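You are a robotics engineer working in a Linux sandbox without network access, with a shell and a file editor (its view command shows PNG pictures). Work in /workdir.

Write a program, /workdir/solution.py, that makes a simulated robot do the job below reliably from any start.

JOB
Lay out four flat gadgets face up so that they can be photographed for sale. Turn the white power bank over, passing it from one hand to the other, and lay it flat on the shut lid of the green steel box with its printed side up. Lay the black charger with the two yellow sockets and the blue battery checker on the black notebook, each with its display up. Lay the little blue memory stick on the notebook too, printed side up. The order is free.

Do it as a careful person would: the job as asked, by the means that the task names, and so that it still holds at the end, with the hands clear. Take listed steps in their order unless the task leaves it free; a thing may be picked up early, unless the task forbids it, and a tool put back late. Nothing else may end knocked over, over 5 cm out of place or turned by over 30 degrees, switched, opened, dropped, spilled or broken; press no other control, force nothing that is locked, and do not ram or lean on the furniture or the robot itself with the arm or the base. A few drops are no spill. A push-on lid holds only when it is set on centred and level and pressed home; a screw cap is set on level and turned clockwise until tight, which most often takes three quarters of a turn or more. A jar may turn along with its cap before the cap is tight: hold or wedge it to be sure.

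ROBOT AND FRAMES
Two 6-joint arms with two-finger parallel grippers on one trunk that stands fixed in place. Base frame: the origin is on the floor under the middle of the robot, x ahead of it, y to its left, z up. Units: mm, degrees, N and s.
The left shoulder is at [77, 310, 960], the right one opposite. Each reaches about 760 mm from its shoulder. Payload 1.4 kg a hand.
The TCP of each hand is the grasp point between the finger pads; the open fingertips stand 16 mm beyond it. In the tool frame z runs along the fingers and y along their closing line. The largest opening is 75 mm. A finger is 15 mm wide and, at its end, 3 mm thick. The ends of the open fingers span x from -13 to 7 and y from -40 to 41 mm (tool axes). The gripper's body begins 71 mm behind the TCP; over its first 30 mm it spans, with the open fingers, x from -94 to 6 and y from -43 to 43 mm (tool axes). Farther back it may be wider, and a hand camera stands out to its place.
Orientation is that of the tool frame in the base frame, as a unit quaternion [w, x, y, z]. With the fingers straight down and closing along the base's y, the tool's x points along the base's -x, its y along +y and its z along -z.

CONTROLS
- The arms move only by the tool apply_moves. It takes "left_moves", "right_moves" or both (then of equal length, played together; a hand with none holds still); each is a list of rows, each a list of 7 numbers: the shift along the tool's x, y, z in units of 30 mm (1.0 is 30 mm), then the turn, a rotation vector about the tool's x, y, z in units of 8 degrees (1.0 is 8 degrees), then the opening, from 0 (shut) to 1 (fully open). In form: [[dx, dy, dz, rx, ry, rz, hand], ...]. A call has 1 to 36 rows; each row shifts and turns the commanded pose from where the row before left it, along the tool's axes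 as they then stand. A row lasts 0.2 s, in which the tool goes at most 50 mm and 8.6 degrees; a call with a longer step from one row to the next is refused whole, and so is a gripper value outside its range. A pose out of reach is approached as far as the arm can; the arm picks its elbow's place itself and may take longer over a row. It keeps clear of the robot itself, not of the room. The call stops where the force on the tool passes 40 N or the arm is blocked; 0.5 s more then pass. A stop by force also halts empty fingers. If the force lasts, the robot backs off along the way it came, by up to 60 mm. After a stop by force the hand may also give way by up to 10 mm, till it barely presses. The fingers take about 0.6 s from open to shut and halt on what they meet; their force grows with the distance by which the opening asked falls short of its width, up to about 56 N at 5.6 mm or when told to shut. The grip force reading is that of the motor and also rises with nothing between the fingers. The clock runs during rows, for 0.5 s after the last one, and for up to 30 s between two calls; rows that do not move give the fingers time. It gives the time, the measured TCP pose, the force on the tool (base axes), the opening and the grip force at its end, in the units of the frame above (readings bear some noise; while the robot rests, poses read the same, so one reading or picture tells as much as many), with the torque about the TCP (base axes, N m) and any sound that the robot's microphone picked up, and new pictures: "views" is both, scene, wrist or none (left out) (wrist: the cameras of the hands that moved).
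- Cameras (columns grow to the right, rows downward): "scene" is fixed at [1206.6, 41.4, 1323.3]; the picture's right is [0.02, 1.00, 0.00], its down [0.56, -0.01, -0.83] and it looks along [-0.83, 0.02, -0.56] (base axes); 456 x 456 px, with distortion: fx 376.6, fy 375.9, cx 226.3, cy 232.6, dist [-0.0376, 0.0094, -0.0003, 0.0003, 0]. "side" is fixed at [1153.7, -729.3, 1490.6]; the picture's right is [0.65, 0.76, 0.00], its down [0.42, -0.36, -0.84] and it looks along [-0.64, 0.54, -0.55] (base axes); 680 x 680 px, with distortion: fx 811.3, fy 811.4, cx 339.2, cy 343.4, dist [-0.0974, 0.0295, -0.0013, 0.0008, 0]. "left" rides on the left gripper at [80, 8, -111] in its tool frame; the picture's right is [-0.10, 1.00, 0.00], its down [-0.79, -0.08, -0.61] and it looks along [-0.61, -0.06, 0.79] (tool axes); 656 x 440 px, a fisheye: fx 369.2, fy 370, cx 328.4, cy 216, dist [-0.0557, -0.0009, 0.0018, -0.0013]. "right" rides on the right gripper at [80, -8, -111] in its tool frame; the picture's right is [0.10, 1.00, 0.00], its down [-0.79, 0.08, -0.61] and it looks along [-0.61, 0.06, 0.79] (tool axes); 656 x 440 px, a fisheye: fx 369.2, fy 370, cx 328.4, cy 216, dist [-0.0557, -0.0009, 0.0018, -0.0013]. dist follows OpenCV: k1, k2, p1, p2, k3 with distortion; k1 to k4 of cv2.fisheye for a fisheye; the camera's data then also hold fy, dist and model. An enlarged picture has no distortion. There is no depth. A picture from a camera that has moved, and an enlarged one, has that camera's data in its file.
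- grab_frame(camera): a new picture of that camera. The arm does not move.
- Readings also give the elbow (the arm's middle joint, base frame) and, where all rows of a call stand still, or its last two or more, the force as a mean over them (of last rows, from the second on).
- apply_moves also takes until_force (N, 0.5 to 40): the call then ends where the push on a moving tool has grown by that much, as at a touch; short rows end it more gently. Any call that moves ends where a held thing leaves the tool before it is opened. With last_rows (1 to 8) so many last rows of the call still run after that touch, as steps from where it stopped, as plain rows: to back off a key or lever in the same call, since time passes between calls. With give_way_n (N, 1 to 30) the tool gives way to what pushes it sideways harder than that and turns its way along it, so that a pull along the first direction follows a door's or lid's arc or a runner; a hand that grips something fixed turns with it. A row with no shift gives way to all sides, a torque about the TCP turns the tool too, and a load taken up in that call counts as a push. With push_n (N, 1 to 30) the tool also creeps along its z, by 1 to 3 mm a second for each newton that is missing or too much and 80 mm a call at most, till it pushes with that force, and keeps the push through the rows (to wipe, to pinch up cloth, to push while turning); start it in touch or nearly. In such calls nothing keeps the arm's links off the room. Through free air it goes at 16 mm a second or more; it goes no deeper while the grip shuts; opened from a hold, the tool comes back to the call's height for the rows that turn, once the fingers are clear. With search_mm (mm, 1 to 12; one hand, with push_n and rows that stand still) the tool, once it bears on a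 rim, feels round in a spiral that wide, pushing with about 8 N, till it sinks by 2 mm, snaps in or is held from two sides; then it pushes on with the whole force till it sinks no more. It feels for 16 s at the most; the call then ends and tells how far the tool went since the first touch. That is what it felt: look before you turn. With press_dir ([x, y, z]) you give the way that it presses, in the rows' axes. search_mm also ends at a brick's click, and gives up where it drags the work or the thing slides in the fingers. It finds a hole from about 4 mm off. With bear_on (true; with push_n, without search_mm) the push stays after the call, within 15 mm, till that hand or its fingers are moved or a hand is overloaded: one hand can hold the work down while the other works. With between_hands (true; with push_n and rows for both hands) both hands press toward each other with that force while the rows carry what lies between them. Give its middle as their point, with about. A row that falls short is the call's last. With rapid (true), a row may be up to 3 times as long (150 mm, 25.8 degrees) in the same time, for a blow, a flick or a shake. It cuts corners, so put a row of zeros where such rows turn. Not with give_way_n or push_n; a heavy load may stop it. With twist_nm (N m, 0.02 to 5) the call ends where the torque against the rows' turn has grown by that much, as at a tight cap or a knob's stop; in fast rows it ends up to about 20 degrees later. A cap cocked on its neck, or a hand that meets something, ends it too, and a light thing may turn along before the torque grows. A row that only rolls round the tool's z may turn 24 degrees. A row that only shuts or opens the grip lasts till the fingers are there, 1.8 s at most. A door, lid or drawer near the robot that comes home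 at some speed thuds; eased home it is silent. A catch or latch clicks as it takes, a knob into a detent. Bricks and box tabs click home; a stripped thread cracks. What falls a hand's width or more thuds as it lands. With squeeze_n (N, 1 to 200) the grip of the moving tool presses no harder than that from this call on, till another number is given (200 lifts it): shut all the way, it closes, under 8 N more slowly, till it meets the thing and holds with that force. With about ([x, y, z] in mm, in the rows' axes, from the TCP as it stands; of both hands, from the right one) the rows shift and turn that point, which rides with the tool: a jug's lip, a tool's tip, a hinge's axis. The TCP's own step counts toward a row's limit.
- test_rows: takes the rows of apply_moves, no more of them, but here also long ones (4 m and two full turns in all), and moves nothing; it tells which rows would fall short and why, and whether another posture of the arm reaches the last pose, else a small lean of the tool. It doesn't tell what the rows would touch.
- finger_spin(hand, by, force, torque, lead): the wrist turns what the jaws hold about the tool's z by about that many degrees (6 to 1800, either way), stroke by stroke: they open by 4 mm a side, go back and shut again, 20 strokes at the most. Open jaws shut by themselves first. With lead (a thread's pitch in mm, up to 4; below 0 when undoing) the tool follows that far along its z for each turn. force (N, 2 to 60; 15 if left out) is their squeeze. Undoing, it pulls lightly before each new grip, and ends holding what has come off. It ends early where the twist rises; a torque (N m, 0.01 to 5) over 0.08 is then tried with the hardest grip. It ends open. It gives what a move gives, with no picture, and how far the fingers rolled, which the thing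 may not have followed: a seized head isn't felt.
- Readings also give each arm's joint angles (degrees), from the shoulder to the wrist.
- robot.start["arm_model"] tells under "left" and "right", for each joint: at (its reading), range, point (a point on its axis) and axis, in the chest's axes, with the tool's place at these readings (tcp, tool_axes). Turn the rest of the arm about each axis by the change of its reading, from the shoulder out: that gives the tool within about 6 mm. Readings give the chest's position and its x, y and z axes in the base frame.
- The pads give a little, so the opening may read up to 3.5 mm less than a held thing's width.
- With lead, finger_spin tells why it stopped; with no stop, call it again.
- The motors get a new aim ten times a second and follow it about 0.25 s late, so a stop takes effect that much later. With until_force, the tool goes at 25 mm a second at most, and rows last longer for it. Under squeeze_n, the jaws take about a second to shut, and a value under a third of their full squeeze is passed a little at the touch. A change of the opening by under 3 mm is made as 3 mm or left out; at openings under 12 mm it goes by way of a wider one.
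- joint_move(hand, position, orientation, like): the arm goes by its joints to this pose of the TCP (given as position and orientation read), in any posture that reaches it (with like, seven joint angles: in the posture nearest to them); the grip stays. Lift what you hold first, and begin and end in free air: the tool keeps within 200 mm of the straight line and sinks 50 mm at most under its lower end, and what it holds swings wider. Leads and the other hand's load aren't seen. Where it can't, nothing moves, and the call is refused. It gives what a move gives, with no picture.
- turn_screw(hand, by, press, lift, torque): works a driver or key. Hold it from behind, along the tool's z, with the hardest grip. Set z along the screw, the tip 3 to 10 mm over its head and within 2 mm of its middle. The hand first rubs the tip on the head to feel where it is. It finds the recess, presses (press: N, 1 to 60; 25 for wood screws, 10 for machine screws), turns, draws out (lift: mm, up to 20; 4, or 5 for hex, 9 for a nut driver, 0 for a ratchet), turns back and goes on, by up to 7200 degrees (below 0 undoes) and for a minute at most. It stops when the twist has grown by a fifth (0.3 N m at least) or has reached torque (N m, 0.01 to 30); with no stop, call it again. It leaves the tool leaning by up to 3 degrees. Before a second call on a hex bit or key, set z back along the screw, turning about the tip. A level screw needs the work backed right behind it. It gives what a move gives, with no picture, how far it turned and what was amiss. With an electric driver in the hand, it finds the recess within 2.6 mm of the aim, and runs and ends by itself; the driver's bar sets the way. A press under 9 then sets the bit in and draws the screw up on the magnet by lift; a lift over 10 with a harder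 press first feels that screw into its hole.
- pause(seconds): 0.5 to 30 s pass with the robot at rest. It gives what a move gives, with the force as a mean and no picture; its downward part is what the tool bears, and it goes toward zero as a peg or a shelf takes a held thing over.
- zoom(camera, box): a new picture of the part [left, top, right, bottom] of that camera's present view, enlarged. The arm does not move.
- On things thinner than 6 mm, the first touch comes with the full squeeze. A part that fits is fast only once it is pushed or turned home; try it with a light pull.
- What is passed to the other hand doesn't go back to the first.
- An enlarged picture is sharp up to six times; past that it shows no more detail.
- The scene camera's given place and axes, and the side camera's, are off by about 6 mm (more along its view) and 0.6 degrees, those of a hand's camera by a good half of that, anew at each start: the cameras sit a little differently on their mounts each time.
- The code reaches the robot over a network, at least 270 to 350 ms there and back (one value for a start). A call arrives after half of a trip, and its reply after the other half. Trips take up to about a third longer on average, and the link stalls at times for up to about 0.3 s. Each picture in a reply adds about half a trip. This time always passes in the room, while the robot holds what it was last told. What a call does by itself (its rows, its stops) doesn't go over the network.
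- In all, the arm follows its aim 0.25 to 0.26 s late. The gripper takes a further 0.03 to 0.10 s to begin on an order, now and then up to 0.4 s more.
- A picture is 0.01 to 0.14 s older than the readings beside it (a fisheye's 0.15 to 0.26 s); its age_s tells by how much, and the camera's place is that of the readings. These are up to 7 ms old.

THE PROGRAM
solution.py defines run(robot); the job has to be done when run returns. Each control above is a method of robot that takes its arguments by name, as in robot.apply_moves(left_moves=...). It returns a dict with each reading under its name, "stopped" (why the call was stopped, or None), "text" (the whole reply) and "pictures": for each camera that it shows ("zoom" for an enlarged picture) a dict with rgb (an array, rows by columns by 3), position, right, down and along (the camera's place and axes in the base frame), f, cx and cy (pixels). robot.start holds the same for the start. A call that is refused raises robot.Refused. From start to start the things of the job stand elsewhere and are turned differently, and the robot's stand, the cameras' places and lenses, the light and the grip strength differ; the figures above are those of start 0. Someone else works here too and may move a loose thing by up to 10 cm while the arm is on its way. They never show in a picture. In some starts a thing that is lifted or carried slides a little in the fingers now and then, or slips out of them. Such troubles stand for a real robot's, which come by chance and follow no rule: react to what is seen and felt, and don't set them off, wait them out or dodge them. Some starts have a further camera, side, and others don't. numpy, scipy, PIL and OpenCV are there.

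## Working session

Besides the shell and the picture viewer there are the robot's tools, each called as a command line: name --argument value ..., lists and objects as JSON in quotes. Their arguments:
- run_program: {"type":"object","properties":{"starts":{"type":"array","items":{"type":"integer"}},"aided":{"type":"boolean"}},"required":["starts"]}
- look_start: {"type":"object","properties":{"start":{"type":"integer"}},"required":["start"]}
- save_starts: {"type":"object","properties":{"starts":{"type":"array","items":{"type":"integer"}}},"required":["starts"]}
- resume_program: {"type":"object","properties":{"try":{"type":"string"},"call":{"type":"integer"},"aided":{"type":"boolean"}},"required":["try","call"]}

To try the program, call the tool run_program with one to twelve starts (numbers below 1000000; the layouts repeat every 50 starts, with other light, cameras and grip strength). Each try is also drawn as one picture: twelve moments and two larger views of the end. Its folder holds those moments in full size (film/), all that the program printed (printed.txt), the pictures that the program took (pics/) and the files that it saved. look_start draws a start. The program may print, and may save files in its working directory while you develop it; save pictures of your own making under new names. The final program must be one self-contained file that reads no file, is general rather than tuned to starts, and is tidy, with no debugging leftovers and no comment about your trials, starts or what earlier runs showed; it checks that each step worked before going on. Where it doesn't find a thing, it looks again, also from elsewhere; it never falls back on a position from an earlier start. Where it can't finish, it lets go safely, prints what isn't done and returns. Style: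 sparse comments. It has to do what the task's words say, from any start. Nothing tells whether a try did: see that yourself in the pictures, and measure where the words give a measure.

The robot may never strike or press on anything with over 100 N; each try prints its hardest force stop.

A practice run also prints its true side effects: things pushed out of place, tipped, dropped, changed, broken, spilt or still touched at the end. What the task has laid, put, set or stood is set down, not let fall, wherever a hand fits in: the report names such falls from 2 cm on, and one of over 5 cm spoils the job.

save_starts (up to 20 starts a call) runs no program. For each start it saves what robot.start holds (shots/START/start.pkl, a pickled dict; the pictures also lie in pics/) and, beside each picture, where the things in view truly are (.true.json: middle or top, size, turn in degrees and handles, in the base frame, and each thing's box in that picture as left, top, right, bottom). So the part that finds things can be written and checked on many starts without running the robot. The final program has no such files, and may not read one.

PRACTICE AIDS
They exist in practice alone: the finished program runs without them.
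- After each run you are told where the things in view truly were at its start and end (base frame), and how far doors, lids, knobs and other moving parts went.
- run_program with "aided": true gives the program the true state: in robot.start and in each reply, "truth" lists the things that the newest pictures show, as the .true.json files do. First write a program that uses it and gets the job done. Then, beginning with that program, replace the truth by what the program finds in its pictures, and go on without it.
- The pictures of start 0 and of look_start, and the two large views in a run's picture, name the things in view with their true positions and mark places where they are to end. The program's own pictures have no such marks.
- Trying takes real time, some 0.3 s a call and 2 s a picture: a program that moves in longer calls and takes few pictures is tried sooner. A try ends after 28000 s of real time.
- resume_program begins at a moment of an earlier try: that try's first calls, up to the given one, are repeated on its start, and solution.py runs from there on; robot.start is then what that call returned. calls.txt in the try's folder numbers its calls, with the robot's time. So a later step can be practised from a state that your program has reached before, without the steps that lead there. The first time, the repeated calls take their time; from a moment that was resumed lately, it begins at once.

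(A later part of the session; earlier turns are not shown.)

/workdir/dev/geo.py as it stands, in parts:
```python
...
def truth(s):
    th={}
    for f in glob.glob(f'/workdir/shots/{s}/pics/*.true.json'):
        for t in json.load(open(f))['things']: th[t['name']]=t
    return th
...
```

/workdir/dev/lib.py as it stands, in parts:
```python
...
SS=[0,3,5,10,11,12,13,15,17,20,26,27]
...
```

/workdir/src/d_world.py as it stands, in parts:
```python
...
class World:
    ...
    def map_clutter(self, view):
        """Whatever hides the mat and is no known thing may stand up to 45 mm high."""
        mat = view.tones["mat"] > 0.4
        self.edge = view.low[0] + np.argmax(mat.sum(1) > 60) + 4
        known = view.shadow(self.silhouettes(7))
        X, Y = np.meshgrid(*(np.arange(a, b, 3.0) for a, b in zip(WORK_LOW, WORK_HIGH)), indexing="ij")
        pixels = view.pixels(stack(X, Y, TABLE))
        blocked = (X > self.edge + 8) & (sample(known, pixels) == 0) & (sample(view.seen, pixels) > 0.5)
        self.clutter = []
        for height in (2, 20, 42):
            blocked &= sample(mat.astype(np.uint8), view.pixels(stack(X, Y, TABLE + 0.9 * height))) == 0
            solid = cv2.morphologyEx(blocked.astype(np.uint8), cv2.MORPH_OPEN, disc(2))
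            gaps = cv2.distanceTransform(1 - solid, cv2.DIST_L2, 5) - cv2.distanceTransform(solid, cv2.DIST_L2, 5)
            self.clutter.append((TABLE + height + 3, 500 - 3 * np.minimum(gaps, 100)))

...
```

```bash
            cost = cost + spacing_cost(other, (inv(notebook) @ world.poses[other])[None], kind, slots)[0]
        slots, cost = slots[np.isfinite(cost)], cost[np.isfinite(cost)]
        if len(slots) == 0:
            continue
        grasps, own = grasps_of(kind)
        placing = np.array([reach_cost(hand, (notebook @ slots)[:, None] @ grasps) + own + cost[:, None] for hand in SIDE])
        hoped = np.array([world.pick_cost(hand, kind, world.poses[kind], grasps, remaining) for hand in SIDE])
        total = (placing + np.minimum(hoped, RELAY_COST + 1)[:, None]).min((0, 2))
        keep = np.argsort(total)[:600]
        options[kind] = slots[keep], placing[:, keep], total[keep].astype(np.float32)
    plans = []
    for kind, (slots, placing, _) in options.items():
        others = sorted((k for k in options if k is not kind), key=lambda k: k.size[2])
        after = [options[k][2] + spacing_cost(kind, slots, k, options[k][0]) for k in others]
        if len(others) == 2:
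            pairs = spacing_cost(others[0], options[others[0]][0], others[1], options[others[1]][0])
            rest = np.array([(pairs[np.isfinite(a)] + b + a[np.isfinite(a), None]).min(initial=60) for a, b in zip(*after)])
        else:
            rest = after[0].min(1, initial=30) if others else np.zeros(len(slots))
        plans += carries_to(world, kind, notebook @ slots, placing + rest[:, None])
    return min(plans, key=lambda plan: plan.cost, default=None)


def carries_to(world, kind, targets, placing):
    """Carries to targets on the notebook, straight or by way of the table; placing is by hand, target and grasp."""
    grasps, _ = grasps_of(kind)
    picking = np.array([world.pick_cost(hand, kind, world.poses[kind], grasps) for hand in SIDE])
    plans = []
    for straight in (True, False):
        total = placing + picking[:, None] * 1.0 if straight else placing + RELAY_COST
        order = np.argsort(total, axis=None)[:400]
        hands, slots, grips = np.unravel_index(order, total.shape)
        cost = total.ravel()[order] + world.crowding(targets[slots] @ grasps[grips], hand_balls(GRIPS[kind][0]),
                                                     (kind, NOTEBOOK))
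        i = cost.argmin()
        if np.isfinite(cost[i]):
            plan = Carry(cost[i], kind, list(SIDE)[hands[i]], grasps[grips[i]], targets[slots[i]], NOTEBOOK)
            if not straight:
                if plans and plans[0].cost < plan.cost + 0.5:
                    break
                plan = plan_relay(world, plan, picking)
            plans += [plan] if plan else []
    return plans


def plan_relay(world, final, picking):
    """A carry to a free spot on the table from where the final carry can start."""
    kind = final.kind
    x, y, azimuth = grid(np.arange(270, 560, 15), np.arange(-420, 160, 15), spread(80, 20)).T
    spots = flat(x, y, TABLE + kind.size[2] / 2, azimuth - yaw_of(final.grasp) + 180)
    spots = spots[np.isfinite(reach_cost(final.hand, spots @ final.grasp))]
    cost = world.spot_cost(kind, spots) + distance(spots, world.poses[kind]) / 400 + distance(spots, final.target) / 400
    spots, cost = spots[np.isfinite(cost)], cost[np.isfinite(cost)]
    cost += 2 * world.pick_cost(final.hand, kind, spots, final.grasp)
    keep = np.argsort(cost)[:60]
    grasps, own = grasps_of(kind)
    total = np.array([world.pick_cost(hand, kind, spots[keep, None], grasps) + own + pick + cost[keep, None]
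                      if np.isfinite(pick).any() else np.full((len(keep), len(own)), np.inf)
                      for hand, pick in zip(SIDE, picking)])
    if not np.isfinite(total).any():
        return None
    hand, spot, grip = np.unravel_index(total.argmin(), total.shape)
    return Carry(final.cost + total.min(), kind, list(SIDE)[hand], grasps[grip], spots[keep[spot]])


def plan_slide(world, kind, hands, pick_cost):
    """Hand, pose of two fingertips on a thing's top, and the shift to where pick_cost is low; or None."""
    T, balls = world.poses[kind], body_balls(kind) + [0, 0, 1, 0]
    shifts = np.c_[grid(spread(150, 10), spread(150, 10)), np.zeros(31 * 31)]
    shifts = shifts[np.linalg.norm(shifts, axis=1) > 15]
    cost = world.spot_cost(kind, shifted(T, shifts)) + np.linalg.norm(shifts, axis=1) / 50
    shifts, cost = shifts[np.isfinite(cost)], cost[np.isfinite(cost)]
    if len(shifts) == 0:
        return None
    parts = np.linspace(0, 1, 9)[:, None, None]
    gaps = np.minimum(*world.clearances(shifted(T, parts * shifts), balls, (kind,)))
    cost += pick_cost(shifted(T, shifts)) + shortfall((gaps[1:] - np.minimum(gaps[0], 8) + 1).min(0), 2, 2, -3)
    keep = np.argsort(cost)[:12]
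    azimuth, tilt = grid(spread(105, 15), (-10, 0, 10, 20, 27, 34, 40)).T
    ahead = 15 * np.sin(np.radians(tilt))[:, None] * about(2, azimuth)[:, :, 0]
    presses = tool_frame(T[:3, 3] - ahead + UP * (kind.size[2] / 2 + tip_drop(tilt))[:, None], azimuth, tilt)
    tools = shifted(presses, parts[::4, ..., None] * shifts[keep, None])
    total = np.array([world.visit_cost(hand, tools, press_width(kind), (kind,)).max(0) for hand in hands])
    total += cost[keep, None] + (np.abs(tilt) / 32) ** 3
    if not np.isfinite(total).any():
        return None
    hand, shift, press = np.unravel_index(total.argmin(), total.shape)
    return hands[hand], presses[press], shifts[keep[shift]]


def press_width(kind):
    return 0.5 * kind.size[1]


TURNED = frame(about(0, 180))


def plan_pass(world, kind, giving, taking):
    """Pose of a thing on its long edge, low over the table, where both hands can hold it."""
    x, y, z, yaw, pitch, roll = grid(np.arange(320, 521, 40), np.arange(-100, 61, 40), np.arange(830, 1001, 20),
                                     spread(15, 15), spread(30, 15), (80, 90, 100)).T
    poses = frame(about(2, yaw) @ about(1, pitch) @ about(0, roll), stack(x, y, z))
    cost = (z - TABLE) / 40 + np.abs(x - world.edge - 110) / 60 + (yaw / 30) ** 2 + (pitch / 30) ** 2 + ((roll - 90) / 20) ** 2
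    for hand, grasp in (("right", giving), ("left", taking)):
        for back in (0, 80):
            cost += shortfall(joint_room(hand, poses @ grasp @ frame(p=-back * UP)), 14, 5, 5)
    keep = np.argsort(cost)[:1500]
    poses, cost = poses[keep], cost[keep]
    for grasp, back in itertools.product((giving, taking), (0, 80)):
        tools = poses @ grasp @ frame(p=-back * UP)
        cost += shortfall(np.minimum(*world.clearances(tools, hand_balls(75), (kind,))), 35, 10, 15)
    return poses[cost.argmin()] if np.isfinite(cost.min()) else None
E
cat > src/e_arm.py <<'E'


# ---------------------------------------------------------------- arms

FRICTION = np.array([0.12, 0.48, 0.22, 0.26, 0.28, 0.22])
ERROR_SPREAD = np.array([1.5] * 6 + [0.4] * 3 + [10, 10, 2])
OPEN = 75.0


class Setback(Exception):
    """A step that didn't work; the job looks again and goes on from what it sees."""


class Link:
    """The robot, with its latest readings."""

    def __init__(self, robot):
        self.robot, self.reply = robot, robot.start

    def play(self, **moves):
        self.reply = self.robot.apply_moves(**moves)
        return self.reply["stopped"]

    def grab(self, camera):
        return self.robot.grab_frame(camera=camera)["pictures"][camera]

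    def zoom(self, boxes):
        return stitch([self.robot.zoom(camera="scene", box=box)["pictures"]["zoom"] for box in boxes])


class Arm:
    """Moves a hand to true poses: it learns the joints' errors from its camera and allows for their friction."""

    def __init__(self, link, hand):
        self.link, self.hand = link, hand
        self.command, self.grip = read_pose(link.reply, hand), 1.0
        self.drag, self.bias = np.zeros(6), np.zeros(6)
        self.errors, self.looks, self.anchor, self.residue = np.zeros(12), [], np.eye(4), np.zeros(6)
        self.shots, self.mount = [], camera_mount(hand)
        self.load = None

    @property
    def width(self):
        return self.link.reply[self.hand + "_grip_width"]

    @property
    def joints(self):
        return joints_of(self.hand, read_pose(self.link.reply, self.hand))

    @property
    def pose(self):
        return self.true_pose(self.joints)

    def modelled(self, q, errors):
        return shifted(tool_of(self.hand, q + errors[:6]) @ frame(turn(errors[6:9])), errors[9:])

    def local(self, T):
        return self.residue * np.exp(-(distance(T, self.anchor) / 120) ** 2)[..., None]

    def true_pose(self, q):
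        T = self.modelled(q, self.errors)
        return twisted(T, self.local(T))

    def joints_for(self, T):
        T = shifted(twisted(T, -self.local(T)), -self.errors[9:]) @ frame(turn(-self.errors[6:9]))
        return joints_of(self.hand, T) - self.errors[:6]

    @property
    def registered(self):
        return any(weights[0] > 0 for _, _, weights in self.looks)

    def learn(self, q, tool, registered):
        """Takes in a seen pose of the tool; its x and y count only where a known thing gave them."""
        self.looks.append((q, tool, np.array([registered / 1.5] * 2 + [1] + [6] * 3)))
        joints, tools, weights = map(np.array, zip(*self.looks))

        def misfit(errors):
            return np.r_[(twist(self.modelled(joints, errors), tools) * weights).ravel(), errors / ERROR_SPREAD]

        self.errors = least_squares(misfit, self.errors, loss="soft_l1", f_scale=2, max_nfev=20).x
        self.anchor = self.modelled(q, self.errors)
        self.residue = twist(self.anchor, tool) * (weights[-1] > 0)

    def snapshot(self):
        """A picture with the hand masked out, the joints that it was taken at, and its camera's likely pose."""
        picture = self.link.grab(self.hand)
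        if self.load is None and self.width > OPEN - 2 and len(self.shots) < 5:
            self.shots.append((picture, self.width))
            mount, self.mount = self.mount, fit_mount(self.hand, self.shots)
            self.looks = [(q, tool @ mount @ inv(self.mount), weights) for q, tool, weights in self.looks]
        q = joints_of(self.hand, camera_of(picture) @ inv(camera_mount(self.hand)))
        held = None if self.load is None else corners_of(self.load[0], inv(self.load[1]), 3)
        return mask_hand(picture, self.mount, self.width, held), q, self.true_pose(q) @ self.mount

    def look(self):
        """A picture, its joints, and its camera's pose as the mat gives it (None where it doesn't)."""
        picture, q, camera = self.snapshot()
        level = level_camera(picture, camera)
        if level is not None and self.looks and np.abs(twist(camera, level) / [1, 1, 8, 2, 2, 2]).max() > 1:
            level = None
        return picture, q, camera, level

    def send(self, rows):
        for i in range(0, len(rows), 36):
            stopped = self.link.play(**{self.hand + "_moves": rows[i:i + 36]})
            if stopped:
                self.command, self.bias = read_pose(self.link.reply, self.hand), np.zeros(6)
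                raise Setback(f"the {self.hand} arm was stopped: {stopped}")

    def follow(self, q, speed):
        """Plays a densely sampled path of joint readings, easing in and out, at up to speed mm a row."""
        steps = twist(tool_of(self.hand, q[:-1]), tool_of(self.hand, q[1:]))
        length = np.r_[0, np.cumsum(np.maximum(np.linalg.norm(steps[:, :3], axis=1) / speed,
                                               np.linalg.norm(steps[:, 3:], axis=1) / min(6.5, speed / 3)) + 1e-6)]
        pace = np.minimum(1, np.arange(1, np.ceil(length[-1]) + 3) / 3)
        marks = np.r_[0, np.cumsum(np.minimum(pace, pace[::-1]))]
        q = np.stack([np.interp(marks / marks[-1] * length[-1], length, column) for column in q.T], -1)
        start = joints_of(self.hand, self.command)
        aims, offset = [start], start - q[0] - self.bias - FRICTION * self.drag
        for before, now, share in zip(q, q[1:], np.linspace(1, 0, len(q))[1:]):
            self.drag = np.clip(self.drag + (now - before) / 0.15, -1, 1)
            aims.append(now + self.bias + FRICTION * self.drag + share * offset)
        poses = np.concatenate([self.command[None], tool_of(self.hand, np.array(aims[1:]))])
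        halves = [between(a, b, np.linspace(0, 1, 2 + int(np.abs(twist(a, b) / [28, 28, 28, 4.9, 4.9, 4.9]).max() > 1
                                                           and np.linalg.norm(twist(a, b)[3:]) > 8))[1:])
                  for a, b in zip(poses, poses[1:])]
        self.command = poses[-1]
        self.send(rows_between(np.concatenate([poses[:1], *halves]), self.grip))

    def line(self, T, speed=12, start=None):
        self.follow(self.joints_for(between(self.pose if start is None else start, T, np.linspace(0, 1, 12))), speed)

    def error(self, T):
        """What is missing to T, in its axes."""
        return (twist(self.pose, T).reshape(2, 3) @ T[:3, :3]).ravel()

    def trim(self, T, tolerance=(3, 2.5, 3, 1.5, 1.5, 1.5), tries=4):
        """Small steps in free air until the tool is at T."""
        for _ in range(tries):
            if np.all(np.abs(self.error(T)) < tolerance):
                return True
            self.bias += np.clip(0.6 * (self.joints_for(T) - self.joints), -1.5, 1.5)
            self.line(T)
        return bool(np.all(np.abs(self.error(T)) < tolerance))

    def go(self, T, speed=12, **options):
        self.line(T, speed)
        return self.trim(T, **options)

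    def set_width(self, width):
        self.grip = float(np.clip(width / OPEN, 0, 1))
        self.send([[0, 0, 0, 0, 0, 0, self.grip]] * 3)

    def travel(self, world, T, width=None):
        """Goes to T over whatever lies between, no higher than needed."""
        if width is not None:
            self.grip = width / OPEN
        balls, skip = hand_balls(OPEN), ()
        if self.load:
            balls, skip = np.r_[balls, body_balls(self.load[0], inv(self.load[1]))], (self.load[0],)
        start, s, best = self.pose, np.linspace(0, 1, 30)[:, None], None
        for height, straight in itertools.product(np.arange(740, 1041, 12), (True, False)):
            a, b = (shifted(P, UP * max(0, height - P[2, 3])) for P in (start, T))
            across = tool_of(self.hand, joints_of(self.hand, a) * (1 - s) + joints_of(self.hand, b) * s)
            if straight:
                across[:, :3, 3] = a[:3, 3] * (1 - s) + b[:3, 3] * s
            path = np.concatenate([between(start, a, s[::6, 0]), across, between(b, T, s[::6, 0]), T[None]])
            q, room = self.joints_for(path), joint_room(self.hand, path)
            if room.min() < min(1, room[0], room[-1]) - 0.1 or np.abs(np.diff(q, axis=0)).max() > 25:
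                continue
            gaps = np.minimum(*world.clearances(across, balls, skip))
            spare = (gaps - np.minimum(18, np.minimum(gaps[0] + 150 * s[:, 0], gaps[-1] + 150 * s[::-1, 0]))).min()
            spare = min(spare, gaps.min() - 8)
            if best is None or spare > best[0] + 1:
                best = spare, q
            if spare > -0.5:
                break
        if best is None or best[0] < -12:
            raise Setback(f"the {self.hand} hand has no clear way")
        self.follow(best[1], 22 if self.load else 36)

    def touch_down(self, T, lag, speed=4):
        """Lowers the tool to T and on until it is held up by so many millimetres; gives the aim that it is left at."""
        aim, start = shifted(T, -lag * UP), None
        for _ in range(5):
            self.line(aim, speed, start)
            held = self.pose[2, 3] - aim[2, 3]
            if held > 0.75 * lag:
                return aim
            start, aim = aim, shifted(aim, -max(3, lag - held) * UP)
        raise Setback("nothing was felt under the hand")
E
cat > src/f_job.py <<'E'


# ---------------------------------------------------------------- the job

class Job:
    def __init__(self, robot):
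        self.link, self.world = Link(robot), World()
        self.arms = {hand: Arm(self.link, hand) for hand in SIDE}
        scene = robot.start["pictures"]["scene"]
        self.scene, self.boxes, self.scene_camera = scene, zoom_boxes(scene), None
        self.passed = False

    # ---- looking

    def park(self):
        for hand, arm in sorted(self.arms.items(), key=lambda item: item[1].pose[2, 3]):
            rest = tool_frame([225, 300 * SIDE[hand], 975], 0, 8)
            if distance(arm.pose, rest) > 30:
                arm.travel(self.world, rest, OPEN)
                if len(arm.shots) < 3:
                    self.calibrate(arm)

    def calibrate(self, arm):
        picture, q, camera, level = arm.look()
        if level is not None:
            arm.learn(q, level @ inv(arm.mount), False)
        return picture, camera if level is None else level

    def scene_view(self, boxes):
        picture = self.link.zoom(boxes)
        if self.scene_camera is None:
            self.scene_camera = level_camera(picture, camera_of(self.scene))
        camera = camera_of(self.scene) if self.scene_camera is None else self.scene_camera
        return View(picture, camera, WORK_LOW - [60, 0], WORK_HIGH, 1.0)

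    def locate(self, view, kind, hint):
        """A thing's pose in the view, on whatever it lies, or None."""
        world = self.world
        seen = view.seen * (1 - view.shadow(world.silhouettes(1, (NOTEBOOK, kind))))
        if hint is not None:
            T, fit = settle(view, seen, kind, hint, 9, 9)
            if fit > LEAST_FIT[kind] + 0.1:
                return T
        supports = [s for s in (NOTEBOOK, BOX) if s in world.poses and kind not in (NOTEBOOK, BOX)]
        found = []
        for support in [None] + supports:
            shown = view.seen if support is BOX else seen
            if support is BOX and kind is not BANK:
                continue
            for T, fit in candidates(view, shown, kind, world.top_of(support) if support else TABLE):
                under = [s for s in supports if np.all(np.abs((inv(world.poses[s]) @ T)[:2, 3]) < np.array(s.size[:2]) / 2)]
                if kind is STICK and support is None:
                    rim, out = outline(kind, T, view.eye, 4)
                    fit *= min(1.0, 0.45 + float(mean_at(view, seen, view.tones["mat"], rim + 9 * out, 0.6)))
                if under == ([support] if support else []) and fit > LEAST_FIT[kind]:
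                    found.append((fit + 0.1 * bool(support), T))
        T = max(found, key=lambda item: item[0])[1] if found else None
        return T @ flat(0, 0, 0, 180) if kind is BOX and found and T[0, 0] < 0 else T

    def survey(self):
        """Finds everything anew, with the hands out of the way; what the scene camera misses, they look for."""
        self.park()
        view, world = self.scene_view(self.boxes), self.world
        hints, world.poses = world.poses, {}
        kinds = (BOX, NOTEBOOK, BANK, CHECKER, CHARGER, STICK)
        for kind in kinds:
            self.note(view, kind, hints.get(kind))
        world.map_clutter(view)
        self.view = view
        for hand, x, y, azimuth in (("right", 400, -290, 0), ("right", 440, -120, 20), ("left", 420, 130, -20),
                                    ("right", 310, -200, 70), ("left", 420, 260, 0)):
            if len(world.poses) == len(kinds):
                break
            arm = self.arms[hand]
            arm.travel(world, tool_frame([x, y, 900], azimuth, 5), OPEN)
            close = View(*self.calibrate(arm), WORK_LOW - [60, 0], WORK_HIGH, 1.0)
            for kind in kinds:
                if kind not in world.poses:
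                    self.note(close, kind, hints.get(kind))
            self.park()

    def note(self, view, kind, hint):
        T = self.locate(view, kind, hint)
        if T is not None:
            self.world.poses[kind] = T

    def sight(self, arm, kind):
        """Measures a thing from close by; gives how far it lies from where it was thought."""
        expected = self.world.poses[kind]
        picture, q, camera, level = arm.look()
        camera = camera if level is None else level
        view = View(picture, camera, expected[:2, 3] - 170, expected[:2, 3] + 170, 0.5)
        seen = view.seen * (1 - view.shadow(self.world.silhouettes(1, (NOTEBOOK, BOX, kind))))
        T, fit = settle(view, seen, kind, expected, 12 if arm.registered else 28, 6)
        if fit < 0.75 * LEAST_FIT[kind]:
            raise Setback(f"the {kind.name} isn't where it was")
        T = T if (inv(expected) @ T)[0, 0] > 0 else T @ flat(0, 0, 0, 180)
        change = twist(T, expected)
        unmoved = abs(change[5]) < 3.5 and (not arm.registered or np.linalg.norm(change[:2]) < 7)
        if level is not None:
            shift = change[:3] * [1, 1, 0] * unmoved
            arm.learn(q, shifted(level, shift) @ inv(arm.mount), unmoved)
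            T = arm.true_pose(q) @ arm.mount @ inv(level) @ T
        self.world.poses[kind] = flat(*T[:2, 3], expected[2, 3], yaw_of(T))
        return distance(T, expected)

    def recheck(self, arm, support):
        """Looks whether the notebook or box is still in its place; gives the motion that it made."""
        world, old = self.world, self.world.poses[support]
        size, limit = self.boxes[0][2] - self.boxes[0][0], np.array(self.scene["rgb"].shape[1::-1])
        middle = project(self.scene, place(inv(camera_of(self.scene)), old[None, :3, 3]))[0][0]
        corner = np.clip(middle - size / 2, 0, limit - size).astype(int)
        for boxes, reach, swing in (([[*corner.tolist(), *(corner + size).tolist()]], 8, 4), (self.boxes, 110, 30)):
            view = self.scene_view(boxes)
            balls = hand_balls(arm.width)
            hand = (place(arm.pose, balls[:, :3])[:, None] + balls[:, 3:, None] * grid(*[(-1, 1)] * 3)).reshape(-1, 3)
            hidden = [hand, corners_of(arm.load[0], arm.pose @ inv(arm.load[1]), 5)]
            seen = view.seen * (1 - view.shadow(hidden + world.silhouettes(2, (NOTEBOOK, BOX, arm.load[0]))))
            T, fit = settle(view, seen, support, old, reach, swing)
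            if fit > 0.6:
                T = T if (inv(old) @ T)[0, 0] > 0 else T @ flat(0, 0, 0, 180)
                if distance(T, old) < 4 and abs(twist(T, old)[5]) < 2:
                    break
                for kind in [k for k in world.poses if world.lies_on(k, support, -20)] + [support]:
                    world.poses[kind] = T @ inv(old) @ world.poses[kind]
                break
        return world.poses[support] @ inv(old)

    # ---- handling

    def approach(self, arm, kind, grasp, width, tolerance):
        """Brings the fingertips to just above a thing, by sight; gives the pose that they are to go down to."""
        world = self.world
        arm.travel(world, over(world.poses[kind] @ grasp), width)
        if self.sight(arm, kind) > 10 and not np.isfinite(
                world.visit_cost(arm.hand, (world.poses[kind] @ grasp)[None], width, (kind, NOTEBOOK, BOX))[0]):
            raise Setback(f"the {kind.name} was moved")
        rise = max(0, kind.size[2] / 2 - grasp[2, 3] + 16) + 7
        for attempt in range(4):
            above = shifted(world.poses[kind] @ grasp, rise * UP)
            if attempt and np.all(np.abs(arm.error(above)) < 1.3 * np.array(tolerance)):
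                break
            arm.go(above, tolerance=tolerance)
            self.sight(arm, kind)
        return world.poses[kind] @ grasp

    def pick(self, arm, kind, grasp):
        width = GRIPS[kind][0]
        tolerance = (3, min(2.5, (width - kind.size[1]) / 7), 3, 1.2, 1.2, 1.2)
        for _ in range(3):
            target = self.approach(arm, kind, grasp, width, tolerance)
            arm.line(target, 5)
            if arm.pose[2, 3] - target[2, 3] < 6:
                break
            arm.line(shifted(target, 35 * UP))
        else:
            raise Setback(f"the fingers don't get round the {kind.name}")
        if arm.pose[2, 3] - target[2, 3] > 1.2:
            arm.line(shifted(target, (target[2, 3] - arm.pose[2, 3]) * UP), 4, target)
        arm.set_width(0)
        if not self.holds(arm, kind):
            arm.set_width(width)
            raise Setback(f"the grip on the {kind.name} missed")
        held = inv(self.world.poses[kind]) @ arm.pose
        arm.load = kind, frame(grasp[:3, :3], held[:3, 3] * [1, 0, 1])
        arm.go(shifted(arm.pose, 22 * UP), 6, tolerance=(5, 5, 5, 3, 3, 3), tries=1)
        self.check_load(arm)

    @staticmethod
    def holds(arm, kind):
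        return -5 < arm.width - kind.size[1] < 6.5

    def check_load(self, arm):
        if not self.holds(arm, arm.load[0]):
            raise Setback(f"the {arm.load[0].name} slipped out")

    def lay(self, arm, target, support):
        """Carries the load to the target pose, sets it down and draws the open hand away."""
        world, (kind, grasp) = self.world, arm.load
        arm.travel(world, shifted(target @ grasp, 28 * UP))
        self.check_load(arm)
        if support:
            motion = self.recheck(arm, support)
            if not np.allclose(motion, np.eye(4), atol=0.01):
                target = motion @ target
                if not np.isfinite(world.pick_cost(arm.hand, kind, target[None], grasp)[0]):
                    raise Setback(f"the {support.name} was moved")
                arm.travel(world, shifted(target @ grasp, 28 * UP))
        self.calibrate(arm)
        arm.go(shifted(target @ grasp, 9 * UP), 8, tolerance=(2, 2, 2, 1, 1, 1))
        self.check_load(arm)
        aim = arm.touch_down(target @ grasp, 4)
        world.poses[kind] = target
        self.let_go(arm, aim)

    def let_go(self, arm, aim):
        arm.set_width(GRIPS[arm.load[0]][0])
        arm.load, arm.bias = None, np.zeros(6)
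        arm.line(shifted(aim, 45 * UP), 9, aim)

    def carry(self, plan):
        arm = self.arms[plan.hand]
        self.pick(arm, plan.kind, plan.grasp)
        self.lay(arm, plan.target, plan.support)

    def slide(self, kind, hand, press, shift):
        """Draws a thing along the table with two fingertips on its top."""
        arm, world = self.arms[hand], self.world
        target = self.approach(arm, kind, inv(world.poses[kind]) @ press, press_width(kind), (3, 3, 3, 1.5, 1.5, 1.5))
        aim = arm.touch_down(target, 14 if kind is BANK else 8)
        start, step = arm.pose, shift
        for _ in range(3):
            arm.line(shifted(aim, step), 6, aim)
            aim, step = shifted(aim, step), (start[:3, 3] + shift - arm.pose[:3, 3]) * [1, 1, 0]
            if np.linalg.norm(step) < 6 or np.linalg.norm(aim[:2, 3] - arm.pose[:2, 3]) > 35:
                break
        world.poses[kind] = shifted(world.poses[kind], (arm.pose - start)[:3, 3] * [1, 1, 0])
        rest = frame(target[:3, :3], arm.pose[:3, 3])
        arm.line(rest, 6, aim)
        arm.line(shifted(rest, 35 * UP), 9, rest)

    def pass_over(self, kind):
        """The right hand holds the thing out on edge, and the left takes it from its other face."""
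        right, left = self.arms["right"], self.arms["left"]
        giving = right.load[1]
        facing = flat(0, 0, 0, 0 if giving[0, 0] < 0 else 180)
        giving, taking = facing @ giving, TURNED @ grasp_on(kind, 0.14 * kind.size[0], 25)
        meeting = plan_pass(self.world, kind, giving, taking)
        if meeting is None:
            raise Setback("there is no room to pass it")
        right.travel(self.world, meeting @ giving)
        right.trim(meeting @ giving, (5, 5, 5, 2, 2, 2), 2)
        self.check_load(right)
        T = right.pose @ inv(giving)
        left.travel(self.world, T @ taking @ frame(p=(-10, 0, -85)), OPEN)
        T = self.sight_held(left, kind, T, 6)
        near, tolerance = shifted(taking, -(kind.size[2] + 8) * UP), np.array([3, 1, 2.5, 1.2, 1.2, 1.2])
        left.go(T @ shifted(near, -22 * UP), tries=1)
        T = self.sight_held(left, kind, T, 3)
        for _ in range(4):
            left.go(T @ near, 8, tolerance=tolerance)
            T = self.sight_held(left, kind, T, 2)
            if np.all(np.abs(left.error(T @ near)) < 1.3 * tolerance):
                break
        self.check_load(right)
        left.line(T @ taking, 5)
        left.set_width(0)
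        if not self.holds(left, kind):
            raise Setback("the left hand missed its grip")
        left.load = kind, TURNED @ frame(taking[:3, :3], (inv(T) @ left.pose)[:3, 3] * [1, 0, 1])
        right.set_width(OPEN)
        right.load, right.bias, self.passed = None, np.zeros(6), True
        right.line(shifted(right.pose, T[:3, 2] * 35 - right.pose[:3, 2] * 40), 9)
        self.check_load(left)
        right.travel(self.world, tool_frame([225, -300, 975], 0, 8))

    def sight_held(self, arm, kind, T, doubt):
        """The pose of a thing in the other hand, near T, from this hand's camera."""
        picture, q, camera = arm.snapshot()
        face = T @ TURNED
        view = View(picture, inv(face) @ camera, (-110, -70), (110, 70), 0.5, kind.size[2] / 2)
        local, support = snap(view, view.seen, kind, np.eye(4), (doubt, doubt, doubt, doubt / 2, doubt / 2, doubt / 2),
                              (2 * doubt, doubt, 2, 1.5))
        return face @ local @ TURNED

    # ---- steps

    def gadget_step(self, remaining):
        world = self.world
        plan = plan_gadget(world, remaining)
        if plan:
            return self.carry(plan)
        for kind in remaining:
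            grasps, own = grasps_of(kind)
            slide = plan_slide(world, kind, list(SIDE), lambda poses: np.min(
                [world.pick_cost(hand, kind, poses[:, None], grasps) + own for hand in SIDE], (0, 2)))
            if slide:
                return self.slide(kind, *slide)
        raise Setback("no gadget can be taken up")

    def bank_step(self):
        world = self.world
        along, tilt, azimuth = grid((-0.15 * BANK.size[0],), (10, 20, 27, 34), (0, 180)).T
        grasps, own = grasp_on(BANK, along, tilt, azimuth), ((tilt - 22) / 15) ** 2
        cost = world.pick_cost("right", BANK, world.poses[BANK], grasps) + own
        if cost.min() > 2.5:
            slide = plan_slide(world, BANK, ["right"],
                               lambda poses: 3 * (world.pick_cost("right", BANK, poses[:, None], grasps) + own).min(1))
            if slide:
                return self.slide(BANK, *slide)
            if not np.isfinite(cost.min()):
                raise Setback("the right hand can't get at the power bank")
        self.pick(self.arms["right"], BANK, grasps[cost.argmin()])
        self.pass_over(BANK)
        self.lay(self.arms["left"], world.poses[BOX] @ frame(p=(0, 5, (BOX.size[2] + BANK.size[2]) / 2 + 1)), BOX)

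    def recover(self):
        for arm in self.arms.values():
            arm.set_width(OPEN)
            arm.load, arm.bias = None, np.zeros(6)
            arm.line(shifted(arm.pose, 30 * UP))

    def run(self):
        for _ in range(14):
            try:
                self.survey()
                world = self.world
                remaining = [k for k in GADGETS if k in world.poses and not world.lies_on(k, NOTEBOOK)]
                if remaining:
                    self.gadget_step(remaining)
                elif not world.lies_on(BANK, BOX):
                    self.bank_step()
                else:
                    return
            except Setback as setback:
                print("Setback:", setback)
                self.recover()


def run(robot):
    Job(robot).run()
E
python - <<'E'
s=open('/workdir/src/c_things.py').read()
s=s.replace('''        self.edges = dict(''','''        if cell == 1:
            mat = mat_response(self.gray, self.seen, self.low)[1]
            self.tones["mat"] = cv2.resize(mat, self.gray.shape[::-1])
        self.edges = dict(''').replace('dict(hue, rough=1 - smooth, white','dict(hue, white')
open('/workdir/src/c_things.py','w').write(s)
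s=open('/workdir/src/d_world.py').read()
s=s.replace('''        mat = mat_response(view.gray, view.seen, view.low)[1]
        mat = cv2.resize(mat, (4 * mat.shape[1], 4 * mat.shape[0])) > 0.4
''','''        mat = view.tones["mat"] > 0.4
''').replace("[:mat.shape[0], :mat.shape[1]]","")
open('/workdir/src/d_world.py','w').write(s)
E
cat > dev/p1.py <<'E'
from lib import *
def mkworld(s):
    p,cam=survey(s); v=View(p,cam,WORK_LOW-[60,0],WORK_HIGH,1.); j=Job.__new__(Job); j.world=World()
    for k in (BOX, NOTEBOOK, BANK, CHECKER, CHARGER, STICK): j.note(v,k,None)
    j.world.map_clutter(v); return j.world,v
def topmap(w):
    im=np.zeros(w.clutter[0][1].shape+(3,),np.uint8)
    for i,(t,n) in enumerate(w.clutter): im[n>500]=(50+60*i,)*3
    im=cv2.resize(im,None,fx=3,fy=3,interpolation=cv2.INTER_NEAREST); im[int(w.edge-WORK_LOW[0])]=(0,255,0)
    for k,T in w.poses.items(): poly(im,k,T,(255,255,255))
    return im
def poly(im,k,T,c): cv2.polylines(im,[cv2.convexHull((corners_of(k,T)[:,:2]-WORK_LOW)[:,::-1].astype(np.int32))],True,c,2)
def hand(im,T,wd,c):
    b=hand_balls(wd)
    for P,r in zip(place(T,b[:,:3]),b[:,3]):
        if r<11 or r==28: cv2.circle(im,tuple((P[:2]-WORK_LOW)[::-1].astype(int).tolist()),int(r),c,1)
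def tilt_of(G): return np.degrees(np.arctan2(G[:2,2]@-G[:2,0]/np.linalg.norm(G[:2,0]),-G[2,2]))
if __name__=='__main__':
  ims=[]
  for s in SS:
    t0=time.time(); w,v=mkworld(s); im=topmap(w); out='%d %.1fs n=%d edge %d'%(s,time.time()-t0,len(w.poses),w.edge); t0=time.time()
    for it in range(8):
        rem=[k for k in GADGETS if not w.lies_on(k,NOTEBOOK)]
        if not rem: break
        pl=plan_gadget(w,rem)
        if pl is None:
            k=rem[0]; g,own=grasps_of(k); sl=plan_slide(w,k,list(SIDE),lambda P:np.min([w.pick_cost(h,k,P[:,None],g)+own for h in SIDE],(0,2)))
            if sl is None: out+=' | STUCK'; break
            out+=' | slide %s %s %s'%(k.name[:3],sl[0][0],sl[2][:2]); w.poses[k]=shifted(w.poses[k],sl[2]); continue
        out+=' | %s %s t%.0f c%.1f%s'%(pl.kind.name[:3],pl.hand[0],tilt_of(pl.grasp),pl.cost,'' if pl.support else ' RELAY')
        hand(im,w.poses[pl.kind]@pl.grasp,GRIPS[pl.kind][0],(255,255,0)); w.poses[pl.kind]=pl.target; poly(im,pl.kind,pl.target,(0,255,255) if pl.support else (255,0,255))
    along,tilt,az=grid((-21,),(10,20,27,34),(0,180)).T; g,own=grasp_on(BANK,along,tilt,az),((tilt-22)/15)**2
    c=(w.pick_cost('right',BANK,w.poses[BANK],g)+own).min(); sl=plan_slide(w,BANK,['right'],lambda P:3*(w.pick_cost('right',BANK,P[:,None],g)+own).min(1))
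    if sl: out+=' | bank %.1f %s t%.0f'%(c,sl[2][:2],tilt_of(sl[1])); w.poses[BANK]=shifted(w.poses[BANK],sl[2]); poly(im,BANK,w.poses[BANK],(255,0,0)); hand(im,sl[1],34,(255,100,100))
    else: out+=' | bank %.1f NOSLIDE'%c
    m=plan_pass(w,BANK,grasp_on(BANK,-21,20),TURNED@grasp_on(BANK,20,25))
    print(out,m[:3,3],Rotation.from_matrix(m[:3,:3]).as_euler('ZYX',degrees=True).round(),'%.1fs'%(time.time()-t0)); ims.append(cv2.resize(im[:620],None,fx=.5,fy=.5,interpolation=cv2.INTER_AREA))
  save('a',sheet(ims,3))
E
cd dev; python p1.py
```

```text
0 4.6s n=6 edge 199 | cha r t-20 c0.9 | mem r t10 c0.3 | che r t10 c0.3 | bank inf [  0. -20.] t20 [360. -60. 950.] [-0. 15. 90.] 1.0s
3 4.4s n=6 edge 267 | mem r t10 c1.9 | che l t20 c1.8 | cha l t34 c1.2 | bank inf [-20. -20.] t27 [400. -20. 870.] [ 0. 30. 90.] 1.0s
5 4.1s n=6 edge 114 | cha r t0 c0.0 | che r t0 c0.0 | mem r t0 c0.0 | bank inf [-30. -10.] t0 [360. -60. 950.] [-0. 15. 90.] 1.1s
10 4.2s n=6 edge 114 | cha r t-10 c2.2 | mem r t0 c0.3 | che r t20 c0.2 | bank inf [-20. -10.] t-10 [480. -60. 870.] [-0. 15. 90.] 1.1s
11 4.3s n=6 edge 114 | mem r t27 c7.5 | cha r t0 c6.4 RELAY | cha r t27 c1.6 | che l t27 c0.9 | bank inf [-20. -40.] t27 [360. -60. 950.] [-0. 15. 90.] 1.7s
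12 4.4s n=6 edge 224 | cha r t-10 c5.3 | mem r t10 c5.3 | slide che l [  0. -20.] | che r t10 c0.5 | bank inf [-10. -40.] t0 [360. -60. 950.] [-0. 15. 90.] 2.6s
13 4.4s n=6 edge 271 | mem r t10 c6.8 | cha r t34 c7.5 | slide che l [-10. -20.] | che r t20 c0.7 | bank inf [  0. -20.] t27 [400. -60. 870.] [ 0. 30. 90.] 2.8s
15 4.4s n=6 edge 219 | mem r t20 c4.3 | che r t0 c4.1 | cha r t27 c1.8 | bank inf [  0. -40.] t-10 [480. -60. 870.] [-0. 15. 90.] 1.2s
17 4.7s n=6 edge 319 | che l t10 c5.6 RELAY | mem r t10 c0.9 | che r t0 c0.9 | cha r t27 c0.6 | bank inf [  0. -40.] t34 [440. -20. 910.] [-0. 15. 90.] 1.8s
20 4.3s n=6 edge 114 | cha r t-10 c0.0 | che r t0 c0.0 | mem r t0 c0.0 | bank inf [  0. -30.] t0 [360. -60. 950.] [-0. 15. 90.] 1.1s
26 4.5s n=6 edge 114 | che l t34 c19.9 | mem r t34 c14.6 | cha r t40 c10.0 | bank inf [-20. -20.] t34 [400. -20. 870.] [ 0. 30. 90.] 1.0s
27 4.2s n=6 edge 114 | cha r t-10 c1.2 | che r t27 c1.2 | mem r t27 c0.6 | bank inf [-20. -20.] t0 [360. -60. 950.] [-0. 15. 90.] 1.3s
```

```bash
cd /workdir; python - <<'E'
s=open('/workdir/src/d_world.py').read()
s=s.replace('''        self.edge = view.low[0] + np.argmax(mat.sum(1) > 60) + 4
''','''        rows = (mat * view.seen).sum(1) / (view.seen.sum(1) + 100)
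        self.edge = view.low[0] + np.argmax(np.cumsum(0.5 * np.percentile(rows, 70) - rows)[:350]) + 4
''')
open('/workdir/src/d_world.py','w').write(s)
E
cd dev; python p1.py | cut -c1-30; python -c "
from lib import *
print([truth(s).get('green steel battery box',{'centre':[0]})['centre'][0]-150 for s in SS])"
```

```text
0 5.1s n=6 edge 309 | cha r t-
3 5.2s n=6 edge 267 | mem r t1
5 5.0s n=6 edge 232 | cha r t0
10 5.1s n=6 edge 225 | cha r t
11 5.2s n=6 edge 273 | mem r t
12 5.1s n=6 edge 224 | cha r t
13 5.1s n=6 edge 272 | mem r t
15 4.8s n=6 edge 219 | mem r t
17 5.0s n=6 edge 319 | che l t
20 4.8s n=6 edge 262 | cha r t
26 5.0s n=6 edge 316 | che l t
27 4.4s n=6 edge 216 | cha r t
[320.0, 270.0, 220.0, 220.0, 270.0, 220.0, 270.0, 220.0, 320.0, 270.0, 320.0, -150]
```

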